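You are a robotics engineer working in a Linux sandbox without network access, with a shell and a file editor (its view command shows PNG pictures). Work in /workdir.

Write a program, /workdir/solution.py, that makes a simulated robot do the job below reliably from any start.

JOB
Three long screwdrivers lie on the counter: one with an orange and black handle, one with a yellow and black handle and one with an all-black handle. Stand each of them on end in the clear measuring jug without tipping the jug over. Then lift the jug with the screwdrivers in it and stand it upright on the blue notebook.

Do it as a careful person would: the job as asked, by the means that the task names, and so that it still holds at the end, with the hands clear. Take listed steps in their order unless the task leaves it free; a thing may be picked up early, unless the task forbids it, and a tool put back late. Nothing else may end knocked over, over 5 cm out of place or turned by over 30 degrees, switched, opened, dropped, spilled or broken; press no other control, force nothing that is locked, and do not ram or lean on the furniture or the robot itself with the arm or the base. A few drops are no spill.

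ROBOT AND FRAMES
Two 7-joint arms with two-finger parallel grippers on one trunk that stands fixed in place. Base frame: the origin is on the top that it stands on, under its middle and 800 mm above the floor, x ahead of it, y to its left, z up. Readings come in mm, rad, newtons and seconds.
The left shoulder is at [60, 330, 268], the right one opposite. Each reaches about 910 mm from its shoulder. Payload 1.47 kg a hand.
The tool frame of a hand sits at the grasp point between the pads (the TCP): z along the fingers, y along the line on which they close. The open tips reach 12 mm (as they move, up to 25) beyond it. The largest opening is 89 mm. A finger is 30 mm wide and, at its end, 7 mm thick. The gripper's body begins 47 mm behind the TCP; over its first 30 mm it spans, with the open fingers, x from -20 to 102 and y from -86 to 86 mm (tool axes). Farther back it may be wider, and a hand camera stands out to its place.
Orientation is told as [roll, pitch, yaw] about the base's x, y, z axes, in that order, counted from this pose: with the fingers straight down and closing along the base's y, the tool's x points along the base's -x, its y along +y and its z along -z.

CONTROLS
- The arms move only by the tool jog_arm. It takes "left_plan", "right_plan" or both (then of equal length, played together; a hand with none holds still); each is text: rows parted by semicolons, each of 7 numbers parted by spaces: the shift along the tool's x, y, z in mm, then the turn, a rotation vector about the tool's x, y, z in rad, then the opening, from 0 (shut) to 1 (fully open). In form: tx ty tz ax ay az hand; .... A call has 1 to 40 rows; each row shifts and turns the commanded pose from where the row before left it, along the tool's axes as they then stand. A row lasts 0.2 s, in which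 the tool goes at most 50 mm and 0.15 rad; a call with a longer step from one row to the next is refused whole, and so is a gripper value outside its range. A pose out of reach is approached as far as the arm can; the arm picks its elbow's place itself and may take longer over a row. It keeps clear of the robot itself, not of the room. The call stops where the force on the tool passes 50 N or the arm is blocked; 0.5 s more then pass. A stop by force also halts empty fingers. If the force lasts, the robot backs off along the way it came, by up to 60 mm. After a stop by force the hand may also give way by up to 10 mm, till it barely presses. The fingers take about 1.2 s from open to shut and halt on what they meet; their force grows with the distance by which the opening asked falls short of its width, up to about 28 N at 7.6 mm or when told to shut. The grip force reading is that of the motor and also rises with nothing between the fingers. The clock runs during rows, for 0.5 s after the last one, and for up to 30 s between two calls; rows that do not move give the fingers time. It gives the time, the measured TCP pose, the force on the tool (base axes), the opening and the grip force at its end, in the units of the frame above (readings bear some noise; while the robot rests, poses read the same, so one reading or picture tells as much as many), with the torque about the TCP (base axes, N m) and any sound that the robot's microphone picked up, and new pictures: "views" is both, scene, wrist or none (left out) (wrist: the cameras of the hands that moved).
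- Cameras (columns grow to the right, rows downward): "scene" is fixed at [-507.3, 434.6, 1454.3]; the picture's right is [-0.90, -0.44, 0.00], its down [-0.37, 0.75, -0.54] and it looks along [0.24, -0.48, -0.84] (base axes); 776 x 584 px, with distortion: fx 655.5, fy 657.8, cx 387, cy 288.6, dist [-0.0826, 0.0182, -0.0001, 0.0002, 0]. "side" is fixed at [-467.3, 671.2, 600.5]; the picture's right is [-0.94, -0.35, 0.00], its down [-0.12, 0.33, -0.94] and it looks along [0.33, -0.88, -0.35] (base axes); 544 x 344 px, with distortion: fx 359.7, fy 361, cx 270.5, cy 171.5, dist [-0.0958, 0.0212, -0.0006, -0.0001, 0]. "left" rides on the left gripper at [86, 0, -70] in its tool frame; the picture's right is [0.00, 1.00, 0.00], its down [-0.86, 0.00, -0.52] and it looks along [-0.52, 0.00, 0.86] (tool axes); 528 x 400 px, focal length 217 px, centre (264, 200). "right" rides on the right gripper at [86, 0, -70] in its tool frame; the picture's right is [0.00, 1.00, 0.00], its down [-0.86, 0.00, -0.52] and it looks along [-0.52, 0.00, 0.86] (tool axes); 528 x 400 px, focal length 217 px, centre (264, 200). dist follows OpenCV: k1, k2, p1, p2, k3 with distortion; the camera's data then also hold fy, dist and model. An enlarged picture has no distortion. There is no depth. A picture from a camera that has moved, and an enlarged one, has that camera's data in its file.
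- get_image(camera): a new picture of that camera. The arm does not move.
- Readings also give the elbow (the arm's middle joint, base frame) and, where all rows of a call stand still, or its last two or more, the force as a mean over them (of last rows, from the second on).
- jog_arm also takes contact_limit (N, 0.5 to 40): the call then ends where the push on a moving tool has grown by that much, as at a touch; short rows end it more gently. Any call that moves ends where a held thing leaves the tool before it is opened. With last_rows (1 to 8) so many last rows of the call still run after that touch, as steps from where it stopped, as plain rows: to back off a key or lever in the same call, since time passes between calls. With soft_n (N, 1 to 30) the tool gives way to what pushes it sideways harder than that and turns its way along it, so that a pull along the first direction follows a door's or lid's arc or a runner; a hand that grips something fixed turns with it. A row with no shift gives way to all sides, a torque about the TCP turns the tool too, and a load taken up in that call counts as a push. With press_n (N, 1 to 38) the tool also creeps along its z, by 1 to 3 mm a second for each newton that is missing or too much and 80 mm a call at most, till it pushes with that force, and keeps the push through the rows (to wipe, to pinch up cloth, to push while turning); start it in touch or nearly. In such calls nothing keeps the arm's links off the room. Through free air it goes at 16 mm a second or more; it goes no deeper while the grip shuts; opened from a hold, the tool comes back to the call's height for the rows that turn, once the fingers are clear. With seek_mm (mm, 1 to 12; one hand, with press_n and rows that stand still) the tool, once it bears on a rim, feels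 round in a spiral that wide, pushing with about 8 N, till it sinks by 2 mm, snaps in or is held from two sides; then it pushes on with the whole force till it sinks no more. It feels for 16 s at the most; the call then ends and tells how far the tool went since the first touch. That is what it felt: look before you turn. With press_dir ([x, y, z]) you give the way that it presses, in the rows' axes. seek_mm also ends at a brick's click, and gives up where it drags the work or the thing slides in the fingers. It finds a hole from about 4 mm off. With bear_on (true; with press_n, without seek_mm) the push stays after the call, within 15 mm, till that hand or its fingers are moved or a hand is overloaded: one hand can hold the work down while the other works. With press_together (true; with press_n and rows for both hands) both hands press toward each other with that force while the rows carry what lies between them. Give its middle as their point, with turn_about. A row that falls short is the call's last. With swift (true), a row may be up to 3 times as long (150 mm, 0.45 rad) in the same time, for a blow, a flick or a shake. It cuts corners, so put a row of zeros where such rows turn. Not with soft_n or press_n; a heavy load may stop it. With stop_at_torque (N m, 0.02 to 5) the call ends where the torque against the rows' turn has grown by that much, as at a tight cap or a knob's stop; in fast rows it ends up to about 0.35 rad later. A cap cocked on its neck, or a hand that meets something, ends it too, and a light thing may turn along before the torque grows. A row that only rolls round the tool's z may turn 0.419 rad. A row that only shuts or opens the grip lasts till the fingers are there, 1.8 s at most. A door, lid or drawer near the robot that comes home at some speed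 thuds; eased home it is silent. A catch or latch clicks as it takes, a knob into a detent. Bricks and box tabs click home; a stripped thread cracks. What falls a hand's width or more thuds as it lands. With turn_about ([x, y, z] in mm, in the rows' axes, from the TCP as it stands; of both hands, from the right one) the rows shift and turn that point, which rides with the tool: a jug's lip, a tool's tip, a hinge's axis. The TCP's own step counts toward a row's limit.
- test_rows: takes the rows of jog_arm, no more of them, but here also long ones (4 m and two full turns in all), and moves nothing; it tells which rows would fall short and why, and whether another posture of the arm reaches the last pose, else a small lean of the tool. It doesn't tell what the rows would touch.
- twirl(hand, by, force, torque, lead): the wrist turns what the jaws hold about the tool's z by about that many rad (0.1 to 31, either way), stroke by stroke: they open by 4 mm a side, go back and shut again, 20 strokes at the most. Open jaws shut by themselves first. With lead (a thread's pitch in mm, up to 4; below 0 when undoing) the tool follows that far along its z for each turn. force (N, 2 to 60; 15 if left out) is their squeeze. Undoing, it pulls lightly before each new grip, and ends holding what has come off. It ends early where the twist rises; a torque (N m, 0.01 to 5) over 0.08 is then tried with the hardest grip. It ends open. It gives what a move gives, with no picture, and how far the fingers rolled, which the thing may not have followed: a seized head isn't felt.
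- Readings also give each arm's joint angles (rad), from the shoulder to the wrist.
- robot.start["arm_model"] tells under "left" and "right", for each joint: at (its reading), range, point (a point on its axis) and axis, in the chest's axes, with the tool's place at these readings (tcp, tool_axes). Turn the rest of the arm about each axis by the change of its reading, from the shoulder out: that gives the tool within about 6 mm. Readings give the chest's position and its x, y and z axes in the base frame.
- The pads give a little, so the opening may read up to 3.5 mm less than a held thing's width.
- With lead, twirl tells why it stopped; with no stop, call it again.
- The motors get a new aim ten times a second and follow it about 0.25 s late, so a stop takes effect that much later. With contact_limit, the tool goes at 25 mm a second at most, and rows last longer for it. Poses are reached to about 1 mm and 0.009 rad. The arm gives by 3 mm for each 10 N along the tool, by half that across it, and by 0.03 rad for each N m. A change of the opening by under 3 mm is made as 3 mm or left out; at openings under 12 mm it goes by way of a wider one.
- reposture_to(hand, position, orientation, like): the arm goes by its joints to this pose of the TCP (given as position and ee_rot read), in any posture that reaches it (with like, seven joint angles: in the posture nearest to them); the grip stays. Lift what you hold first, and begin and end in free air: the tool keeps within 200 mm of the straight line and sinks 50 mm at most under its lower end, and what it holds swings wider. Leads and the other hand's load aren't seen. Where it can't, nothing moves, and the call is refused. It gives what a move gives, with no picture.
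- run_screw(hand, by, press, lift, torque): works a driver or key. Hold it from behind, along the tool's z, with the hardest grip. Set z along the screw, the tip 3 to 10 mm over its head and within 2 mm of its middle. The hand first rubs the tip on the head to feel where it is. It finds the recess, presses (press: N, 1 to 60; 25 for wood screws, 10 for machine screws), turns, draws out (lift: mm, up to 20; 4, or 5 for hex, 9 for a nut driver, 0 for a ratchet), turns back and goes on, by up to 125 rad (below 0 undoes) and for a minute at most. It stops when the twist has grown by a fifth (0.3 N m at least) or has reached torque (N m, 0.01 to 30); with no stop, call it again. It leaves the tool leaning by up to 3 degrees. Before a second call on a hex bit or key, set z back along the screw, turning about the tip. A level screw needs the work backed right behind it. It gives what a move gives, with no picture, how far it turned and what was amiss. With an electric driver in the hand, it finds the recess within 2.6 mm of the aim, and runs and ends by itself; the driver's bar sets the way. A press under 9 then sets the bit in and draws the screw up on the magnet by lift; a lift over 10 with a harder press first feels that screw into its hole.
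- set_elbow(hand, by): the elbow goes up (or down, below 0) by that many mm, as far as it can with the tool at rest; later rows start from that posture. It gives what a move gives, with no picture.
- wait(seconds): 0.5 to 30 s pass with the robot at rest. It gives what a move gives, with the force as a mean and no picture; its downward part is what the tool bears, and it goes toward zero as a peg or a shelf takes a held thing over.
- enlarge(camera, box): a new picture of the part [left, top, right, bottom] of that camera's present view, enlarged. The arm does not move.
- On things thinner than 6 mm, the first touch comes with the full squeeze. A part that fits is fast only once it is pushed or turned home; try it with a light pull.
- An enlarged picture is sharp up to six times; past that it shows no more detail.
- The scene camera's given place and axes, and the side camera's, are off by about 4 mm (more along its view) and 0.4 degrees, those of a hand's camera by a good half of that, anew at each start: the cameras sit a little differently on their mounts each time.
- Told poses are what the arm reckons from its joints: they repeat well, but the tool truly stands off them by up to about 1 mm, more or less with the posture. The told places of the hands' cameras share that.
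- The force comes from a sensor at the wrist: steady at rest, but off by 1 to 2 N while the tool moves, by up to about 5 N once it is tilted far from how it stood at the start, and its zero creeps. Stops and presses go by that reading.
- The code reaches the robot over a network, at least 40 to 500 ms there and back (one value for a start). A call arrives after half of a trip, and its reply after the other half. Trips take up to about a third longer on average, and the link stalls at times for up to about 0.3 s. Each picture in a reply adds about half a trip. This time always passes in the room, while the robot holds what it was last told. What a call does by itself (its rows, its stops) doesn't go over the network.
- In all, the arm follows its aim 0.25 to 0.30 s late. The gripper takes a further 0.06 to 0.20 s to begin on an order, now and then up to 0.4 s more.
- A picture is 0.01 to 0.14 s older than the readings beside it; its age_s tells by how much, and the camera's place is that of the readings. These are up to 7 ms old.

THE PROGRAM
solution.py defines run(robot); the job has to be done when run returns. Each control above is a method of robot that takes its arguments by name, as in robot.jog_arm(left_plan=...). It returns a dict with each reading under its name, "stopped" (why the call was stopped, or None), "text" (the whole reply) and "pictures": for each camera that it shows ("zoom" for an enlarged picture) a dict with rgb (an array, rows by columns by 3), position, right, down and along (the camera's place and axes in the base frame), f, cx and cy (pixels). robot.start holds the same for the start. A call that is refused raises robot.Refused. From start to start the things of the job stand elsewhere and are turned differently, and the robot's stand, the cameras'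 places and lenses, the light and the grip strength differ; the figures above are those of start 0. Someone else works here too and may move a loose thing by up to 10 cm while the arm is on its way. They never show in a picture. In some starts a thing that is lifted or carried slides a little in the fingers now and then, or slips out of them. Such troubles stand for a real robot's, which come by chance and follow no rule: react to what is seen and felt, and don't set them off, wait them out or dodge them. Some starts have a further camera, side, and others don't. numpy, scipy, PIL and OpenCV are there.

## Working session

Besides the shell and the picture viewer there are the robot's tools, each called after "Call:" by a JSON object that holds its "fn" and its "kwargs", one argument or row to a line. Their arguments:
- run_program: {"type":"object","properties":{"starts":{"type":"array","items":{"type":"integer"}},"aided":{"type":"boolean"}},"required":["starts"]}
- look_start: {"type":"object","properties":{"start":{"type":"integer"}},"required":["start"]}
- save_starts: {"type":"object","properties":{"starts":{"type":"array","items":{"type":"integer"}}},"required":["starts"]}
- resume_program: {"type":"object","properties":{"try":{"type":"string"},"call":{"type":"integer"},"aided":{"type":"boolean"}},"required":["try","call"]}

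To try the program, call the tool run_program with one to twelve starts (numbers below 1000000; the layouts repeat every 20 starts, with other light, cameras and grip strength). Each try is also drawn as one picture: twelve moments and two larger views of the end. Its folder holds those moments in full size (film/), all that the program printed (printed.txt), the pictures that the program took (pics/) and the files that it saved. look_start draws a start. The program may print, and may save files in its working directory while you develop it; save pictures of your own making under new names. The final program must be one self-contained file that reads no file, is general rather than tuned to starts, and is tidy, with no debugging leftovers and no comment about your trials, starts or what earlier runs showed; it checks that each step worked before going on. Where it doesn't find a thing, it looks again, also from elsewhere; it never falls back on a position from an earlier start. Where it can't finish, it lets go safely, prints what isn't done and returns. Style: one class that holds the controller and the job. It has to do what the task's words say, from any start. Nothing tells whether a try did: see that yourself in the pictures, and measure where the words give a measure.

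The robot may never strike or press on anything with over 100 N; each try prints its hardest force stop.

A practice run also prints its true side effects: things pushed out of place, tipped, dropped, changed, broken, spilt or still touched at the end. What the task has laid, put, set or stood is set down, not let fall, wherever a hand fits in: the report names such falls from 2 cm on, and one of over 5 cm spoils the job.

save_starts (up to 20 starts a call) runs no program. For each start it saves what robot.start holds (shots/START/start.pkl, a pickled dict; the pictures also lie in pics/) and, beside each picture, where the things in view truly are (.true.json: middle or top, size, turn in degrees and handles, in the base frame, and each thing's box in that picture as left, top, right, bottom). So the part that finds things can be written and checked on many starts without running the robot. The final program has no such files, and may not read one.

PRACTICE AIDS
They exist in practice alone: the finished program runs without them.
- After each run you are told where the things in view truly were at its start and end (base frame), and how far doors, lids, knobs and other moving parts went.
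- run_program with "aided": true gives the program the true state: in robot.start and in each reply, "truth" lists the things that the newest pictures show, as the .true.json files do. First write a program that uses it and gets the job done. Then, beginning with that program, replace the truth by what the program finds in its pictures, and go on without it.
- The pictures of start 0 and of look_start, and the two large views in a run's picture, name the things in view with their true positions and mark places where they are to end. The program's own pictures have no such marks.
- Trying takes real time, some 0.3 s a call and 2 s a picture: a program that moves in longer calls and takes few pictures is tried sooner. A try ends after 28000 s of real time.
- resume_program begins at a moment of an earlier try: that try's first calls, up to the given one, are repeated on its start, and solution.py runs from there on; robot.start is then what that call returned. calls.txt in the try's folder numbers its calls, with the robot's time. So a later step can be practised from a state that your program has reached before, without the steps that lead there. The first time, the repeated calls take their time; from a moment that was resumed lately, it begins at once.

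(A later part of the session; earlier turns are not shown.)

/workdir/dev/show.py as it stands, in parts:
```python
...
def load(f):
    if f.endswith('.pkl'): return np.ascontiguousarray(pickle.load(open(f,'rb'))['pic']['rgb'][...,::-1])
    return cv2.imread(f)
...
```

```bash
cd /workdir && cat src/2_motion.py
```

```text
    # ------------------------------------------------------------------ readings and kinematics

    def call(self, control, **arguments):
        reply = getattr(self.robot, control)(**arguments)
        self.readings.update(reply)
        return reply

    def joints(self, hand):
        return np.array(self.readings[hand + "_joint angles"], float)

    def gap(self, hand):
        return self.readings[hand + "_finger_gap"]

    def pose(self, hand):
        pose = np.eye(4)
        pose[:3, :3] = Rotation.from_euler("xyz", self.readings[hand + "_ee_rot"]).as_matrix() @ TOOL_AT_REST
        pose[:3, 3] = self.readings[hand + "_position"]
        return pose

    def borne_weight(self, hand):
        return -self.call("wait", seconds=0.6)[hand + "_wrist_force"][2]

    def read_arm(self, hand):
        """The arm's joint screws, limits and link spheres, all in the base frame at the model's readings."""
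        model = self.robot.start["arm_model"][hand]
        axes, points = unit(model["axis"]), np.array(model["point"]) + self.robot.start["chest position"]
        twists = np.zeros((7, 4, 4))
        twists[:, :3, :3] = np.cross(np.eye(3), axes[:, None])
        twists[:, :3, 3] = np.cross(points, axes)
        tool = make_pose(np.add(model["tcp"], self.robot.start["chest position"]), model["tool_axes"][2],
                         model["tool_axes"][0])
        limits = np.array(model["range"]) + [0.1, -0.1]
        limits[3, 0] = 0.6
        arm = {"axes": axes, "points": points, "twists": twists, "tool": tool, "at": np.array(model["at"]),
               "limits": limits, "shoulder": points[0]}
        upright = self.link_frames(arm, np.zeros(7))
        arm["links"] = [placed(np.linalg.inv(upright[link]),
                               capsule_spheres(capsules) * [1, np.sign(axes[0, 2]), 1, 1] + [*points[0], 0])
                        for link, capsules in LINK_CAPSULES.items()]
        arm["first"] = np.cumsum([0] + [len(spheres) for spheres in arm["links"]])
        return arm

    @staticmethod
    def link_frames(arm, joints):
        """How each of the seven links has moved, and as an eighth frame the tool's pose."""
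        turn = (joints - arm["at"])[..., None, None]
        steps = np.eye(4) + np.sin(turn) * arm["twists"] + (1 - np.cos(turn)) * (arm["twists"] @ arm["twists"])
        frames = [np.broadcast_to(np.eye(4), joints.shape[:-1] + (4, 4))]
        for joint in range(7):
            frames.append(frames[-1] @ steps[..., joint, :, :])
        frames[7] = frames[7] @ arm["tool"]
        return np.stack(frames, -3)

    def tool_pose(self, hand, joints):
        return self.link_frames(self.arms[hand], joints)[..., 7, :, :]

    def jacobian(self, hand, joints):
        """The tool's poses and Jacobians, with shifts counted in units of 300 mm."""
        arm = self.arms[hand]
        frames = self.link_frames(arm, joints)
        axes = (frames[:, :7, :3, :3] @ arm["axes"][..., None])[..., 0]
        points = (frames[:, :7, :3, :3] @ arm["points"][..., None])[..., 0] + frames[:, :7, :3, 3]
        shifts = np.cross(axes, frames[:, 7:, :3, 3] - points) / 300
        return frames[:, 7], np.concatenate([shifts, axes], -1).swapaxes(1, 2)

    def solve(self, hand, goals, seeds, rounds):
        """Joint angles near the seeds that reach the goal poses, and which of them do."""
        low, high = self.arms[hand]["limits"].T
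        joints, errors = np.array(seeds), np.ones(len(seeds))
        active = np.arange(len(seeds))
        for _ in range(rounds):
            poses, jacobians = self.jacobian(hand, joints[active])
            turns = Rotation.from_matrix(goals[active, :3, :3] @ poses[:, :3, :3].swapaxes(1, 2)).as_rotvec()
            error = np.concatenate([(goals[active, :3, 3] - poses[:, :3, 3]) / 300, turns], -1)
            errors[active] = np.linalg.norm(error, axis=1)
            going = errors[active] > 1e-3
            active, error, jacobians = active[going], error[going], jacobians[going]
            if not len(active):
                break
            damping = (1e-3 + 0.03 * errors[active, None, None]) * np.eye(6)
            step = jacobians.swapaxes(1, 2) @ np.linalg.solve(jacobians @ jacobians.swapaxes(1, 2) + damping,
                                                              error[..., None])
            joints[active] = np.clip(joints[active] + np.clip(step[..., 0], -0.5, 0.5), low, high)
        return joints, errors < 4e-3

    # ------------------------------------------------------------------ shapes and clearances

    @staticmethod
    def hand_spheres(gap):
        """The hand in the tool's frame; the fingers come first."""
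        half, reach = gap / 2, 25 - 13 * (min(gap, FULL_GAP) / FULL_GAP) ** 2.7
        finger = [(x, half + 3.5, reach - 4, 4) for x in (-11.5, 0, 11.5)]
        finger += [(x, half + 6, reach - back, 7) for x in (-8.5, 8.5) for back in (15, 30)]
        finger += [(x, half + 10, reach - 46, 10) for x in (-6, 6)]
        knuckle = [(0, half + 25, reach - 61, 12), (0, 42 + 0.39 * gap, reach - 69 - 0.14 * gap, 12)]
        parts = [np.array(part) * [1, side, 1, 1] for part in (finger, knuckle) for side in (-1, 1)]
        return np.vstack(parts + [HAND_BODY])

    @staticmethod
    def driver_spheres(name, driver):
        size = DRIVERS[name]
        handle, shaft = np.arange(15.0, 100, 13.5), np.linspace(112, size["length"] - size["end"], 14)
        radii = np.r_[np.interp(handle, *HANDLE_PROFILE) + 0.5, np.full(14, size["shaft"] + 1)]
        radii[-3:] = size["end"] + 1
        return np.c_[driver[0] + np.r_[handle, shaft][:, None] * driver[1], radii]

    @staticmethod
    def jug_pose(jug):
        return make_pose([jug[0], jug[1], jug[3]], UP, heading(jug[2]))

    def jug_spheres(self):
        """The jug and what stands in it, as a load."""
        rings = [np.c_[heading(np.arange(12) * np.pi / 6) * (radius - 15) + height * UP, np.full(12, 17.0)]
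                 for radius, height in ((FOOT_RADIUS, 17), (54, 70), (RIM_RADIUS, 130))]
        body = placed(self.jug_pose(self.jug), np.vstack(rings + [capsule_spheres(JUG_CAPSULES)]))
        return np.vstack([body] + [self.driver_spheres(*item) for item in self.standing.items()])

    def arm_spheres(self, hand, joints, tool_spheres):
        arm = self.arms[hand]
        frames = self.link_frames(arm, joints)
        return np.concatenate([placed(frames[..., link, :, :], spheres)
                               for link, spheres in enumerate(arm["links"] + [tool_spheres])], -2)

    def present_spheres(self, hand):
        return self.arm_spheres(hand, self.joints(hand), self.hand_spheres(self.gap(hand)))

    def room_gaps(self, hand, spheres, without=(), low=False):
        """Each sphere's clearance from all but this arm. With low, the counter's top is left out."""
        other = HANDS[hand == "left"]
        solids = [capsule_spheres(MAST_CAPSULES), self.present_spheres(other)]
        solids += [self.driver_spheres(name, driver) for name, driver in self.lying.items() if name not in without]
        centres, radii = spheres[..., :3], spheres[..., 3]
        distance = np.full(radii.shape, 1e3)
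        if self.jug is not None and "jug" not in without:
            solids += [placed(self.jug_pose(self.jug), capsule_spheres(JUG_CAPSULES))]
            solids += [self.driver_spheres(*item) for item in self.standing.items()]
            height = centres[..., 2] - self.jug[3]
            level = np.clip(height, 0, JUG_HEIGHT)
            wall = FOOT_RADIUS + (RIM_RADIUS - FOOT_RADIUS) * level / JUG_HEIGHT
            distance = np.hypot(np.linalg.norm(centres[..., :2] - self.jug[:2], axis=-1) - wall, height - level) - 1.5
        for normal, offset in self.walls:
            distance = np.minimum(distance, offset - centres @ normal)
        if not low:
            distance = np.minimum(distance, centres[..., 2] - FLAT_CLUTTER / 2)
        index = np.moveaxis((centres + [MAP_HALF, MAP_HALF, 0]) / CELL, -1, 0)
        distance = np.minimum(distance, ndimage.map_coordinates(self.clutter_distance, index, order=1, cval=1e3))
        solids, flat = np.vstack(solids), centres.reshape(-1, 3)
        near = (np.abs(solids[:, :3] - np.clip(solids[:, :3], flat.min(0), flat.max(0))) < 150).all(1)
        return np.minimum(distance - radii, sphere_gaps(spheres, solids[near]))

    def tool_clearance(self, hand, poses, tool_spheres, without=(), low=False):
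        """The clearance of the hand and its load. With low, the fingers and the load may near the counter."""
        spheres = placed(poses, tool_spheres)
        gaps = self.room_gaps(hand, spheres, without, low).min(-1)
        if low:
            body = spheres[..., FINGER_SPHERES:len(self.hand_spheres(0)), :]
            gaps = np.minimum(gaps, (body[..., 2] - body[..., 3]).min(-1) - FLAT_CLUTTER / 2)
        return gaps

    def arm_clearance(self, hand, joints, tool_spheres):
        """The links' clearance from the room, and the clearance of the whole arm from itself."""
        first = self.arms[hand]["first"]
        spheres = self.arm_spheres(hand, joints, tool_spheres)
        room = self.room_gaps(hand, spheres[..., first[2]:first[7], :]).min(-1) - ARM_MARGIN
        own = [sphere_gaps(spheres[..., first[outer]:, :], spheres[..., first[low]:first[high], :]).min(-1)
               for outer, low, high in ((4, 0, 2), (5, 2, 3), (6, 3, 4), (7, 4, 6))]
        return room, np.min(own, 0) - SELF_MARGIN

    def tool_spheres(self, hand):
        return np.vstack([self.hand_spheres(self.gap(hand)), self.load[hand]])

    # ------------------------------------------------------------------ planning

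    def follow(self, hand, legs, starts, tool_spheres):
        """The cost of following each leg (a run of poses) from a posture; infinite where the arm cannot."""
        low, high = self.arms[hand]["limits"].T
        costs, joints = np.zeros(len(legs)), np.array(starts)
        alive = np.arange(len(legs))
        for step in range(legs.shape[1]):
            solved, reached = self.solve(hand, legs[alive, step], joints[alive], 12)
            reached &= np.abs(solved - joints[alive]).max(1) < 0.7
            costs[alive[~reached]] = np.inf
            alive, solved = alive[reached], solved[reached]
            if not len(alive):
                break
            room, own = self.arm_clearance(hand, solved, tool_spheres)
            slack = np.minimum(solved - low, high - solved).min(1)
            agility = np.linalg.svd(self.jacobian(hand, solved)[1], compute_uv=False)[:, -1]
            cost = 2 * ramp(room, 50, 0) ** 2 + ramp(own, 20, 0) + 2 * ramp(slack, 0.25, 0) + 2 * ramp(agility, 0.2, 0.05)
            costs[alive] = np.maximum(costs[alive], np.where(np.minimum(room, own) > 0, cost, np.inf))
            joints[alive] = solved
            alive = alive[np.isfinite(costs[alive])]
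            if not len(alive):
                break
        return costs

    def postures(self, hand, legs, tool_spheres, tries=14, travel=0.35):
        """For each leg the best posture to begin it in, with its cost including the way there."""
        arm, present = self.arms[hand], self.joints(hand)
        goals = np.repeat(legs, tries, 0)
        seeds = self.random.uniform([-3, -1.2, -3, 1.2, -2, 0.3, -3], [3, 1.2, 3, 2.8, 2, 2.2, 3], (len(goals), 7))
        outward = bearing(goals[:, 0, :3, 3] - arm["shoulder"]) * np.sign(arm["axes"][0, 2])
        seeds[:, 2] = (outward - seeds[:, 0] + np.pi) % (2 * np.pi) - np.pi
        seeds[::tries] = present
        seeds[1::tries, :6] = present[:6]
        joints, reached = self.solve(hand, goals[:, 0], np.clip(seeds, *arm["limits"].T), 35)
        costs = np.full(len(goals), np.inf)
        if reached.any():
            costs[reached] = self.follow(hand, goals[reached], joints[reached], tool_spheres)
        elbow = placed(self.link_frames(arm, joints)[:, 3], np.c_[arm["points"][3:4], [0]])[:, 0, 2]
        costs += travel * np.linalg.norm((joints - present) * JOINT_LEVERS, axis=1) / 400 + ramp(elbow, 480, 250)
        best = costs.reshape(-1, tries).argmin(1) + np.arange(len(legs)) * tries
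        return joints[best], costs[best]

    def ranked(self, hand, legs, costs, tool_spheres, count=40, travel=0.35):
        """The reachable ones among the cheapest legs, best first, as (cost, index, posture)."""
        order = np.argsort(costs)[:4 * count]
        order = order[np.isfinite(costs[order])]
        for batch in np.split(order, np.arange(count, len(order), count)):
            if len(batch):
                joints, extra = self.postures(hand, legs[batch], tool_spheres, travel=travel)
                found = [item for item in zip(costs[batch] + extra, batch, joints) if np.isfinite(item[0])]
                if found:
                    return sorted(found, key=lambda item: item[0])
        return []

    @staticmethod
    def between(start, end):
        return np.linspace(start, end, int(np.linalg.norm((end - start) * JOINT_LEVERS) / 20) + 2)

    def route(self, hand, goal):
        """Postures that lead clear of everything to the goal (two random trees that meet), or None."""
        start, spheres = self.joints(hand), self.tool_spheres(hand)

        def margins(joints):
            poses = self.tool_pose(hand, joints)
            room, own = self.arm_clearance(hand, joints, spheres)
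            return np.stack([self.tool_clearance(hand, poses, spheres), room, own], -1)

        ends = np.array([start, goal])
        wanted = np.array([TRAVEL_MARGIN, 10.0, 0.0])
        shortfall = np.maximum(wanted + 3 - margins(ends), 0)

        def clear_part(a, b):
            joints = self.between(a, b)
            nearness = ramp(np.linalg.norm((joints[:, None] - ends) * JOINT_LEVERS, axis=-1), 350, 100)
            blocked = (margins(joints) < wanted - (nearness[..., None] * shortfall).max(1)).any(1)
            return joints[:blocked.argmax()] if blocked.any() else joints

        def is_clear(a, b):
            return len(clear_part(a, b)) == len(self.between(a, b))

        def grow(tree, target):
            nearest = min(tree, key=lambda path: np.linalg.norm((path[-1] - target) * JOINT_LEVERS))
            part = clear_part(nearest[-1], target)
            arrived = len(part) > 0 and np.allclose(part[-1], target)
            if arrived or len(part) > 5:
                tree.append(nearest + [part[-1 if arrived else -3]])
                return tree[-1], arrived
            return None, False

        if is_clear(start, goal):
            return [goal]
        trees, paths = ([[start]], [[goal]]), []
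        for attempt in range(400):
            sample = start + (goal - start) * self.random.random() + self.random.normal(0, 0.25 + attempt / 150, 7)
            grown, _ = grow(trees[attempt % 2], np.clip(sample, *self.arms[hand]["limits"].T))
            if grown:
                met, arrived = grow(trees[1 - attempt % 2], grown[-1])
                if arrived:
                    paths.append(met + grown[-2::-1] if attempt % 2 else grown + met[-2::-1])
            if len(paths) >= 4 or (paths and attempt > 100):
                break
        if not paths:
            return None
        path = min(paths, key=lambda path: np.linalg.norm(np.diff(path, axis=0) * JOINT_LEVERS, axis=1).sum())
        path = [point for a, b in zip(path, path[1:]) for point in np.linspace(a, b, 4)[1:]]
        corners = [start]
        while path:
            skip = next((k for k in range(len(path) - 1, 0, -1) if is_clear(corners[-1], path[k])), 0)
            corners.append(path[skip])
            path = path[skip + 1:]
        return corners[1:]

    # ------------------------------------------------------------------ moving

    def stride(self, hand, corner):
        """The farthest posture towards a corner to which the tool's way is nearly straight."""
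        start = self.joints(hand)
        for share in (1.0, 0.5, 0.33, 0.25, 0.15):
            end = start + share * (corner - start)
            way = self.tool_pose(hand, np.linspace(start, end, 9))[:, :3, 3]
            bow = np.linalg.norm(way - np.linspace(way[0], way[-1], 9), axis=1).max()
            if bow < 100 and way[:, 2].min() > min(way[0, 2], way[-1, 2]) - 30 and np.abs(end - start).max() < 2.2:
                break
        return end, share == 1.0

    def travel(self, hand, goal):
        """Go by the joints to a posture. Returns False if there is no way there."""
        for _ in range(4):
            corners = self.route(hand, goal)
            if corners is None:
                return False
            while corners:
                target, at_corner = self.stride(hand, corners[0])
                pose = self.tool_pose(hand, target)
                try:
                    reply = self.call("reposture_to", hand=hand, position=pose[:3, 3].tolist(), like=target.tolist(),
                                      orientation=Rotation.from_matrix(pose[:3, :3] @ TOOL_AT_REST).as_euler("xyz").tolist())
                except self.robot.Refused:
                    return False
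                if reply["stopped"]:
                    raise RuntimeError(reply["stopped"])
                corners = corners[at_corner:]
                if corners and np.abs(self.joints(hand) - target).max() > 0.25:
                    break
            if not corners:
                return True
        return False

    def travel_to_best(self, hand, options):
        """Go to the first of the ranked options that there is a way to, and return its index."""
        for _, index, posture in options[:6]:
            if self.travel(hand, posture):
                return index
        raise RuntimeError(f"the {hand} arm finds no way")

    def glide(self, hand, poses, step=25.0, touch=None):
        """Move the tool along straight lines through the poses. Returns why it stopped early, or None."""
        rows, present = [], self.pose(hand)
        for pose in poses:
            shift = pose[:3, 3] - present[:3, 3]
            turn = Rotation.from_matrix(present[:3, :3].T @ pose[:3, :3]).as_rotvec()
            count = int(max(np.linalg.norm(shift), np.linalg.norm(turn) * 250) / step) + 1
            for row in range(count):
                axes = present[:3, :3] @ Rotation.from_rotvec(turn * row / count).as_matrix()
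                rows.append([*(shift @ axes / count), *(turn / count), self.opening[hand] / FULL_GAP])
            present = pose
        return self.play(hand, rows, **({"contact_limit": touch} if touch else {}))

    def play(self, hand, rows, **options):
        for first in range(0, len(rows), 40):
            plan = "; ".join(" ".join(f"{value:.4f}" for value in row) for row in rows[first:first + 40])
            stopped = self.call("jog_arm", **{hand + "_plan": plan}, **options)["stopped"]
            if stopped:
                return stopped
        return None

    def set_opening(self, hand, gap):
        if gap != self.opening[hand]:
            self.opening[hand] = gap
            self.play(hand, [[0, 0, 0, 0, 0, 0, gap / FULL_GAP]])
```

```bash
cd /workdir && cat dev/base.py dev/show.py dev/kin0.py dev/carve.py dev/col.py; ls runs runs/*; ls shots/0 shots/0/pics
```

```text
import numpy as np, cv2, pickle
from scipy.spatial.transform import Rotation as Rot
R0 = np.diag([-1.0, 1.0, -1.0])
np.set_printoptions(precision=3, suppress=True, linewidth=200)
def unit(v):
    v = np.asarray(v, float); return v / np.linalg.norm(v)
def frame(z, x):
    z = unit(z); x = np.asarray(x, float); x = unit(x - z * (x @ z))
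    return np.column_stack([x, np.cross(z, x), z])
def rpy(R):
    return Rot.from_matrix(R @ R0).as_euler('xyz')
class Base:
    def __init__(s, robot):
        s.r = robot; s.last = robot.start; s.open = {'left': 1.0, 'right': 1.0}; s.n = 0
        s.truth = {t['name']: t for t in robot.start.get('truth', [])} if isinstance(robot.start.get('truth'), list) else {}
    def take(s, rep):
        if 'left_position' in rep: s.last = rep
        t = rep.get('truth')
        if t:
            if isinstance(t, dict): t = t['things']
            for x in t: s.truth[x['name']] = x
        return rep
    def pose(s, h):
        return np.array(s.last[h + '_position'], float), Rot.from_euler('xyz', s.last[h + '_ee_rot']).as_matrix() @ R0
    def rows(s, h, way, step=40, turn=0.12, grip=None):
        p, R = s.pose(h); out = []
        g = s.open[h] if grip is None else grip
        for q, Q in way:
            q = np.asarray(q, float); Q = R if Q is None else Q
            w = Rot.from_matrix(R.T @ Q).as_rotvec()
            n = int(max(1, np.ceil(np.linalg.norm(q - p) / step), np.ceil(np.linalg.norm(w) / turn)))
            d = (q - p) / n; dR = Rot.from_rotvec(w / n).as_matrix()
            for i in range(n):
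                out.append([*(R.T @ d), *(w / n), g]); R = R @ dR
            p = q
        return out
    def jog(s, h, rows, **k):
        for i in range(0, len(rows), 40):
            txt = '; '.join(' '.join('%.4f' % v for v in r) for r in rows[i:i + 40])
            rep = s.take(s.r.jog_arm(**{h + '_plan': txt}, **k))
            if rep['stopped']: print('STOP', rep['stopped']); break
        s.open[h] = rows[-1][6]
        return rep
    def move(s, h, p, R=None, step=40, turn=0.12, grip=None, **k):
        rep = s.jog(h, s.rows(h, [(p, R)], step, turn, grip), **k)
        q, Q = s.pose(h)
        print('move', np.array(p), 'err', q - p, 'rot', 0 if R is None else round(float(np.linalg.norm(Rot.from_matrix(Q.T @ R).as_rotvec())), 3), 'q', s.last[h + '_joint angles'], 'F', s.last[h + '_wrist_force'], 'T', s.last[h + '_torque'], 'gap', s.last[h + '_finger_gap'])
        return rep
    def grip(s, h, g):
        rep = s.jog(h, [[0, 0, 0, 0, 0, 0, g]])
        print('grip', g, s.last[h + '_finger_gap'], s.last[h + '_grip_force'], 'F', s.last[h + '_wrist_force'])
        return rep
    def save(s, name, pic):
        pickle.dump(dict(pic=pic, truth=dict(s.truth), last={k: v for k, v in s.last.items() if k not in ('pictures', 'truth')}), open(name + '.pkl', 'wb'))
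    def shot(s, cam, name):
        rep = s.take(s.r.get_image(camera=cam)); s.save(name, rep['pictures'][cam]); return rep['pictures'][cam]
    def zoom(s, cam, pic, P, half, name):
        d = np.asarray(P) - pic['position']; z = d @ pic['along']
        u = pic['cx'] + pic['f'] * (d @ pic['right']) / z; v = pic['cy'] + pic['f'] * (d @ pic['down']) / z
        r = half * pic['f'] / z; H, W = pic['rgb'].shape[:2]
        box = [int(max(0, u - r * 1.32)), int(max(0, v - r)), int(min(W, u + r * 1.32)), int(min(H, v + r))]
        rep = s.take(s.r.enlarge(camera=cam, box=box)); z = rep['pictures']['zoom']; s.save(name, z)
        print('zoom', name, box, z['rgb'].shape, z['f'], z['cx'], z['cy'], z['along'], pic['along'])
        return z
import sys,pickle,cv2,numpy as np
def load(f):
    if f.endswith('.pkl'): return np.ascontiguousarray(pickle.load(open(f,'rb'))['pic']['rgb'][...,::-1])
    return cv2.imread(f)
def sheet(ims,cols,w,out):
    h=max(int(round(i.shape[0]*w/i.shape[1])) for i in ims); r=[]
    for i in ims:
        k=cv2.resize(i,(w,int(round(i.shape[0]*w/i.shape[1]))),interpolation=cv2.INTER_AREA if i.shape[1]>w else cv2.INTER_CUBIC)
        r.append(np.pad(k,((0,h-k.shape[0]),(0,0),(0,0))))
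    while len(r)%cols: r.append(np.zeros_like(r[0]))
    cv2.imwrite(out,np.vstack([np.hstack(r[i:i+cols]) for i in range(0,len(r),cols)]))
if __name__=='__main__':
    sheet([load(f) for f in sys.argv[3:]],int(sys.argv[1]),int(sys.argv[2]),'/workdir/my/a.png')
import numpy as np,pickle,cv2
from scipy.spatial.transform import Rotation as Rot
np.set_printoptions(precision=2,suppress=True,linewidth=200)
def chain(m,q):
    T=np.eye(4); out=[]
    for a,p,at,qi in zip(m['axis'],m['point'],m['at'],q):
        a=np.array(a)/np.linalg.norm(a); R=Rot.from_rotvec(a*(qi-at)).as_matrix(); E=np.eye(4); E[:3,:3]=R; E[:3,3]=p-R@p
        T=T@E; out.append(T)
    return out
def proj(p,P):
    d=np.asarray(P,float)-p['position']; z=d@p['along']; x=d@p['right']/z; y=d@p['down']/z
    if 'dist' in p:
        k1,k2,p1,p2,k3=p['dist']; r=x*x+y*y; g=1+k1*r+k2*r*r
        x,y=x*g+2*p1*x*y+p2*(r+2*x*x),y*g+p1*(r+2*y*y)+2*p2*x*y
    return np.stack([p['cx']+p['f']*x,p['cy']+p.get('fy',p['f'])*y],-1),z
def ray(p,u,v):
    x=(u-p['cx'])/p['f']; y=(v-p['cy'])/p.get('fy',p['f'])
    if 'dist' in p:
        x0,y0=x,y
        for i in range(8):
            r=x*x+y*y; g=1+p['dist'][0]*r+p['dist'][1]*r*r; x,y=x0/g,y0/g
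    return p['along']+x*p['right']+y*p['down']
def hit(p,u,v,ax,val):
    d=ray(p,u,v); return p['position']+d*(val-p['position'][ax])/d[ax]
S=lambda i: pickle.load(open(f'/workdir/shots/{i}/start.pkl','rb'))
if __name__=='__main__':
  for i in (0,2):
    s=S(i)
    for h in ('left','right'):
        m=s['arm_model'][h]; Ts=chain(m,np.zeros(7))
        print(h,[ (Ts[k][:3,:3]@m['point'][k]+Ts[k][:3,3]).round(1).tolist() for k in range(7)])
        print(' ',[ (Ts[k][:3,:3]@m['axis'][k]).round(2).tolist() for k in range(7)])
        print('  tcp',Ts[6][:3,:3]@m['tcp']+Ts[6][:3,3],(Ts[6][:3,:3]@np.array(m['tool_axes']).T).T.round(2).tolist(), m['range'][1],m['range'][3],m['range'][5])
  p=S(2)['pictures']['scene']
  print('corner',hit(p,134,875-584,2,0)); c=hit(p,134,875-584,2,0)
  print('wall corner',hit(p,27,787-584,0,c[0]))
  p=S(11)['pictures']['scene']
  print(hit(p,955-776,839-584,2,0),hit(p,915-776,1116-584,2,0),hit(p,897-776,754-584,0,c[0]))
  p=S(0)['pictures']['scene']
  print(hit(p,388,165,2,0),hit(p,662,268,2,0),hit(p,708,186,0,-c[0]))
  p=S(2)['pictures']['left']
  print(hit(p,378,243,2,0),hit(p,490,334,0,c[0]),hit(p,388,217,0,c[0]))
import sys; sys.path.insert(0,'/workdir/dev')
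from kin0 import *
from ov import CAPS
views=[]
for i in range(20):
    s=S(i)
    for cam in ('scene','side'):
        p=s['pictures'][cam]; im=cv2.GaussianBlur(p['rgb'].astype(np.float32),(0,0),1)+3
        # arm colour sampled at the elbow/wrist
        cols=[]
        for h in ('left','right'):
            m=s['arm_model'][h]
            for k in (0,2,3,4,6):
                uv,z=proj(p,np.array(m['point'][k])+s['chest position'])
                if z>0 and 0<uv[0]<im.shape[1]-1 and 0<uv[1]<im.shape[0]-1: cols.append(im[int(uv[1]),int(uv[0])])
        if len(cols)<2: continue
        c=np.median(cols,0); n=im/c; l=np.log(n); rg=l[...,0]-l[...,1]
        bg=(np.abs(rg)>0.09)|(l[...,1]-l[...,2]>0.16)
        views.append((s,p,bg,n.mean(2)))
g=np.mgrid[-160:161:8,-160:161:8,-140:300:8].astype(float)
tiles=[]
for k,z0 in [(1,-100),(2,0),(3,200),(4,300),(5,500),(6,600),(7,760)]:
    P=g.reshape(3,-1).T+[(-101 if k==7 else 0),0,z0]; cnt=np.zeros(len(P)); tot=np.zeros(len(P))
    for s,p,bg,_ in views:
        for h in ('left','right'):
            m=s['arm_model'][h]; A=chain(m,s[h+'_joint angles'])[k-1]@np.linalg.inv(chain(m,np.zeros(7))[k-1])
            W=(P*[1,m['axis'][0][2],1]+m['point'][0])@A[:3,:3].T+A[:3,3]+s['chest position']; uv,z=proj(p,W)
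            ok=(z>100)&(uv[:,0]>0)&(uv[:,1]>0)&(uv[:,0]<bg.shape[1]-1)&(uv[:,1]<bg.shape[0]-1)&(np.abs((W-p['position'])@p['right'])<z)
            u=uv[ok].round().astype(int); cnt[ok]+=bg[u[:,1],u[:,0]]; tot[ok]+=1
    fr=(cnt/np.maximum(tot,1)).reshape(g.shape[1:])
    row=[]
    for ax in (1,0):
        im=np.clip(1-fr.min(ax)*8,0,1).T[::-1]; im=cv2.resize((im*255).astype(np.uint8),None,fx=5,fy=5,interpolation=cv2.INTER_NEAREST); im=cv2.cvtColor(im,cv2.COLOR_GRAY2BGR)
        f=lambda a,z:(int((a+164)*5/8),int((296+z0-z)*5/8))
        for kk,a,b,r in CAPS:
            if kk==k:
                for Q in np.linspace(a,b,3): cv2.circle(im,f(Q[1-ax],Q[2]),int(r*5/8),(0,0,255),1)
        for z in range(-300,1200,100): cv2.putText(im,str(z),f(-160,z),0,0.35,(0,255,0)); cv2.circle(im,f(0,z),2,(255,0,0),-1);cv2.circle(im,f(100,z),2,(255,0,0),-1);cv2.circle(im,f(-100,z),2,(255,0,0),-1)
        row.append(im)
    tiles.append(np.vstack(row))
cv2.imwrite('/workdir/my/a.png',np.hstack(tiles))
import sys; sys.path.insert(0,'/workdir/dev')
from kin0 import *
import json
from ov import spheres
W=900; can=np.full((W,W*2,3),30,np.uint8); rng=np.random.default_rng(0)
def put(c,col,n=40):
    c=np.atleast_2d(c).astype(float)+4; l=np.log(c)
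    for k in rng.permutation(len(l))[:n]:
        a=l[k,0]-l[k,1]; b=l[k,1]-l[k,2]
        cv2.circle(can,(int(350+a*400),int(600-b*400)),1,col,-1); cv2.circle(can,(int(W+350+a*400),int(W-(l[k].mean()-2)*240)),1,col,-1)
for i in range(20):
    s=S(i); T={t['name']:t for t in json.load(open(f'/workdir/shots/{i}/pics/000_scene.true.json'))['things']}
    sg=np.sign(T['notebook']['centre'][0]); oy={6:-400,16:-400,18:-400,10:-200,7:-100,19:-100,9:-50,5:-50}.get(i,0)
    if i==1: oy=-50
    for cam in ('scene','left'):
        p=s['pictures'][cam]; im=p['rgb']; M=np.zeros(im.shape[:2],np.uint8)
        for h in ('left','right'):
            for P,r,k in spheres(s,h,s[h+'_joint angles'])+[(np.array(s[h+'_position'])+[0,0,z],90,7) for z in (20,100)]*(cam!=h):
                uv,z=proj(p,P)
                if z>100 and abs(uv).max()<1200: cv2.circle(M,tuple(int(x) for x in uv),int((r+15)*p['f']/z),255,-1)
        if cam=='left': M[230:]=255
        def px(P):
            uv,z=proj(p,np.atleast_2d(P)); u=uv.astype(int); ok=(z>0)&(u[:,0]>=0)&(u[:,1]>=0)&(u[:,0]<im.shape[1])&(u[:,1]<im.shape[0]); u=u[ok]; u=u[M[u[:,1],u[:,0]]==0]
            return im[u[:,1],u[:,0]]
        C=lambda x,y,z: np.stack(np.broadcast_arrays(sg*x,sg*(y+oy),z),-1)
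        c=px(C(rng.uniform(100,420,300),rng.uniform(300,780,300),0)); put(c,(60,60,255),80)
        put(px(C(rng.uniform(100,700,50),900,rng.uniform(0,300,50))),(255,150,255),15)
        for n,col in (('cross screwdriver',(0,140,255)),('flat screwdriver',(0,255,255)),('nut driver',None)):
            t=T[n]; d=np.array([np.cos(np.radians(t['yaw'])),np.sin(np.radians(t['yaw'])),0]); b=np.array(t['centre'])-d*t['size'][0]/2
            if col: put(px(b+d*rng.uniform(90,98,(8,1))+rng.normal(0,2,(8,3))),col)
            put(px(b+d*rng.uniform(35,70,(8,1))+rng.normal(0,3,(8,3))),(255,255,255))
        put(px(np.array(T['notebook']['centre'])+rng.normal(0,25,(10,3))*[1,1,0]),(255,100,0))
for a in np.arange(-.5,1.3,.25):
    for o in (0,W): cv2.putText(can,'%.2f'%a,(int(o+350+a*400)-15,W-5),0,.4,(0,255,0)); cv2.line(can,(int(o+350+a*400),0),(int(o+350+a*400),W-20),(60,60,60))
    cv2.putText(can,'%.2f'%a,(0,int(600-a*400)),0,.4,(0,255,0))
for l in (3,4,5): cv2.putText(can,str(l),(W,int(W-(l-2)*240)),0,.5,(0,255,0))
cv2.imwrite('/workdir/my/a.png',cv2.resize(can,None,fx=.75,fy=.75,interpolation=cv2.INTER_AREA))
runs:
002_start9
003_start9
004_start9

runs/002_start9:
calls.txt
cross_top.pkl
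film
film.png
flat_top.pkl
hand_side.pkl
held.pkl
held_side.pkl
jug_scene.pkl
jug_side.pkl
jug_top.pkl
nut_top.pkl
pics
printed.txt
sd.pkl
solution.py
top.pkl

runs/003_start9:
calls.txt
film
film.png
g0.pkl
g10.pkl
g3.pkl
g6.pkl
pics
printed.txt
solution.py

runs/004_start9:
calls.txt
film
film.png
pics
printed.txt
solution.py
shots/0:
pics
start.pkl

shots/0/pics:
000_left.json
000_left.png
000_left.true.json
000_right.json
000_right.png
000_right.true.json
000_scene.json
000_scene.png
000_scene.true.json
000_side.json
000_side.png
000_side.true.json
```

```bash
cd /workdir && python dev/show.py 3 640 shots/2/pics/000_scene.png shots/0/pics/000_scene.png shots/6/pics/000_scene.png shots/7/pics/000_scene.png shots/10/pics/000_scene.png shots/13/pics/000_scene.png; cp my/a.png my/b.png; python dev/show.py 4 480 runs/002_start9/{top,cross_top,flat_top,nut_top,jug_top,jug_scene,jug_side,held}.pkl; cat shots/2/pics/000_scene.true.json | head -70; python - <<'E'
import pickle
s=pickle.load(open('/workdir/shots/2/start.pkl','rb'))
print(s.keys()); print({k:(v if k!='rgb' else v.shape) for k,v in s['pictures']['scene'].items()})
import glob
for i in range(20):
    s=pickle.load(open(f'/workdir/shots/{i}/start.pkl','rb')); print(i,list(s['pictures']), s['pictures']['scene']['position'].round(), s['pictures']['scene']['rgb'].shape, s['pictures']['scene']['f'], s['left_position'], s['right_position'])
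E
```

```text
{"time_s": 0.0, "things": [{"name": "cross screwdriver", "centre": [297.0, 206.0, 15.0], "size": [204.0, 34.0, 31.0], "yaw": -118.0, "tilt": 0, "foot_top_z": [0.0, 31.0], "handles": [[323.0, 256.0, 15.0]], "box": [494, 315, 591, 336]}, {"name": "measuring jug", "centre": [498.0, 349.0, 73.0], "size": [173.0, 120.0, 145.0], "yaw": -81.0, "tilt": 0, "foot_top_z": [0.0, 145.0], "handles": [[512.0, 269.0, 80.0]], "box": [379, 205, 462, 311]}, {"name": "flat screwdriver", "centre": [300.0, 340.0, 15.0], "size": [214.0, 34.0, 31.0], "yaw": -180.0, "tilt": 0, "foot_top_z": [0.0, 31.0], "handles": [[360.0, 340.0, 15.0]], "box": [447, 306, 530, 409]}, {"name": "nut driver", "centre": [185.0, 444.0, 15.0], "size": [229.0, 34.0, 30.0], "yaw": -171.0, "tilt": 0, "foot_top_z": [0.0, 30.0], "handles": [[252.0, 454.0, 15.0]], "box": [421, 381, 536, 500]}, {"name": "notebook", "centre": [503.0, 697.0, 7.0], "size": [155.0, 210.0, 13.0], "yaw": 82.0, "tilt": 0, "foot_top_z": [0.0, 13.0], "box": [176, 301, 299, 430]}, {"name": "60 watt test bulb", "centre": [480.0, 100.0, 96.0], "size": [60.0, 60.0, 104.0], "yaw": -180.0, "tilt": 0, "foot_top_z": [45.0, 148.0], "box": [529, 177, 563, 220]}, {"name": "shut inverter's cover screw", "centre": [210.0, -190.0, 146.0], "size": [8.0, 8.0, 12.0], "yaw": -90.0, "tilt": 0, "foot_top_z": [140.0, 152.0]}, {"name": "shut inverter's cover screw", "centre": [439.0, -190.0, 146.0], "size": [8.0, 8.0, 12.0], "yaw": -90.0, "tilt": 0, "foot_top_z": [140.0, 152.0]}, {"name": "test lamp's white plug", "centre": [211.0, 39.0, 19.0], "size": [38.0, 43.0, 46.0], "yaw": -35.0, "tilt": 90, "foot_top_z": [0.0, 38.0]}, {"name": "test lamp cord", "centre": [190.0, 98.0, 24.0], "corners": [[424.0, 100.0, 14.0], [424.0, 100.0, 14.0], [73.0, 205.0, 4.0],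 [48.0, 62.0, 12.0]], "top_z": 63.0, "box": [555, 255, 732, 432]}, {"name": "shut inverter's mains plug", "centre": [211.0, -71.0, 19.0], "size": [38.0, 43.0, 46.0], "yaw": 173.0, "tilt": 90, "foot_top_z": [0.0, 38.0]}, {"name": "test lamp", "centre": [480.0, 100.0, 34.0], "size": [110.0, 110.0, 68.0], "yaw": -180.0, "tilt": 0, "foot_top_z": [0.0, 68.0], "box": [496, 208, 579, 270]}, {"name": "shut inverter power switch", "centre": [171.0, -230.0, 109.0], "handles": [[166.0, -230.0, 100.0], [169.0, -230.0, 118.0]], "moves": "turns", "axis": [0.0, -1.0, 0.0], "pivot": [174.0, -230.0, 108.0], "now": -11.0, "shut_open": [-11.0, 11.0]}]}dict_keys(['stopped', 'text', 'clock', 'left_position', 'left_ee_rot', 'left_wrist_force', 'left_torque', 'left_finger_gap', 'left_grip_force', 'left_joint angles', 'left_elbow', 'right_position', 'right_ee_rot', 'right_wrist_force', 'right_torque', 'right_finger_gap', 'right_grip_force', 'right_joint angles', 'right_elbow', 'chest position', 'chest axes', 'pictures', 'arm_model'])
{'position': array([-221.3,  838.8,  949.2]), 'right': array([-0.5035, -0.864 ,  0.    ]), 'down': array([-0.6415,  0.3738, -0.6698]), 'along': array([ 0.5787, -0.3373, -0.7425]), 'f': 721.3, 'cx': 387.0, 'cy': 288.6, 'fy': 723.9, 'dist': array([-0.0826,  0.0182, -0.0001,  0.0002,  0.    ]), 'model': 'radial', 'age_s': 0.083, 'rgb': (584, 776, 3)}
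0 ['scene', 'right', 'left', 'side'] [-507.  435. 1454.] (584, 776, 3) 655.5 [389.5, -41.8, 336.0] [359.5, -527.1, 364.3]
1 ['scene', 'right', 'left', 'side'] [-628.  441.  879.] (584, 776, 3) 496.7 [462.5, -5.4, 368.3] [349.7, -533.7, 373.3]
2 ['scene', 'right', 'left', 'side'] [-221.  839.  949.] (584, 776, 3) 721.3 [411.1, 482.2, 394.7] [317.6, 44.7, 403.9]
3 ['scene', 'right', 'left', 'side'] [-174.  889. 1074.] (584, 776, 3) 648.9 [370.5, 423.9, 421.8] [316.9, 46.2, 392.2]
4 ['scene', 'right', 'left', 'side'] [ 511. -146. 1030.] (584, 776, 3) 682.5 [357.6, 503.1, 385.1] [315.1, 57.2, 399.8]
5 ['scene', 'right', 'left', 'side'] [-255.  365. 1188.] (584, 776, 3) 612.5 [315.4, -51.7, 374.3] [404.5, -483.6, 389.8]
6 ['scene', 'right', 'left', 'side'] [ 602. -661.  999.] (584, 776, 3) 690.3 [347.2, 181.5, 428.5] [368.4, -131.4, 410.7]
7 ['scene', 'right', 'left', 'side'] [ 544. -435. 1000.] (584, 776, 3) 711.4 [398.5, 425.1, 381.8] [316.9, 47.0, 399.7]
8 ['scene', 'right', 'left', 'side'] [ 484. -413.  876.] (584, 776, 3) 678.9 [348.6, 490.8, 427.5] [317.3, 43.9, 402.6]
9 ['scene', 'right', 'left', 'side'] [ 543. -316.  936.] (584, 776, 3) 721.3 [341.2, 435.3, 380.5] [319.5, 26.2, 456.8]
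10 ['scene', 'right', 'left', 'side'] [ 484. -474.  909.] (584, 776, 3) 721.3 [340.0, 438.5, 408.6] [391.7, -10.0, 395.1]
11 ['scene', 'right', 'left', 'side'] [-861.  496. 1022.] (584, 776, 3) 721.3 [411.7, 466.3, 392.3] [317.2, 44.8, 390.2]
12 ['scene', 'right', 'left', 'side'] [  72.  889. 1064.] (584, 776, 3) 685.8 [393.5, 417.7, 382.1] [318.9, 31.2, 420.7]
13 ['scene', 'right', 'left', 'side'] [-156.  931.  939.] (584, 776, 3) 674.1 [350.5, 536.3, 373.8] [319.5, 25.9, 454.1]
14 ['scene', 'right', 'left', 'side'] [ 609. -323.  881.] (584, 776, 3) 711.1 [371.9, 395.6, 433.3] [390.6, 21.2, 400.2]
15 ['scene', 'right', 'left', 'side'] [-316.  872. 1363.] (584, 776, 3) 721.3 [357.5, 380.4, 361.7] [314.9, 60.8, 404.1]
16 ['scene', 'right', 'left', 'side'] [ 570. -655.  906.] (584, 776, 3) 683.0 [354.6, 166.6, 443.9] [377.7, -103.8, 418.6]
17 ['scene', 'right', 'left', 'side'] [ 552. -781.  949.] (584, 776, 3) 721.3 [305.2, 410.0, 465.4] [387.4, 54.4, 335.5]
18 ['scene', 'right', 'left', 'side'] [ 445. -688.  953.] (584, 776, 3) 721.3 [364.1, 144.1, 431.2] [366.8, -136.6, 409.5]
19 ['scene', 'right', 'left', 'side'] [ 459. -530.  730.] (584, 776, 3) 678.3 [349.7, 493.7, 405.8] [314.8, 56.2, 397.5]
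```

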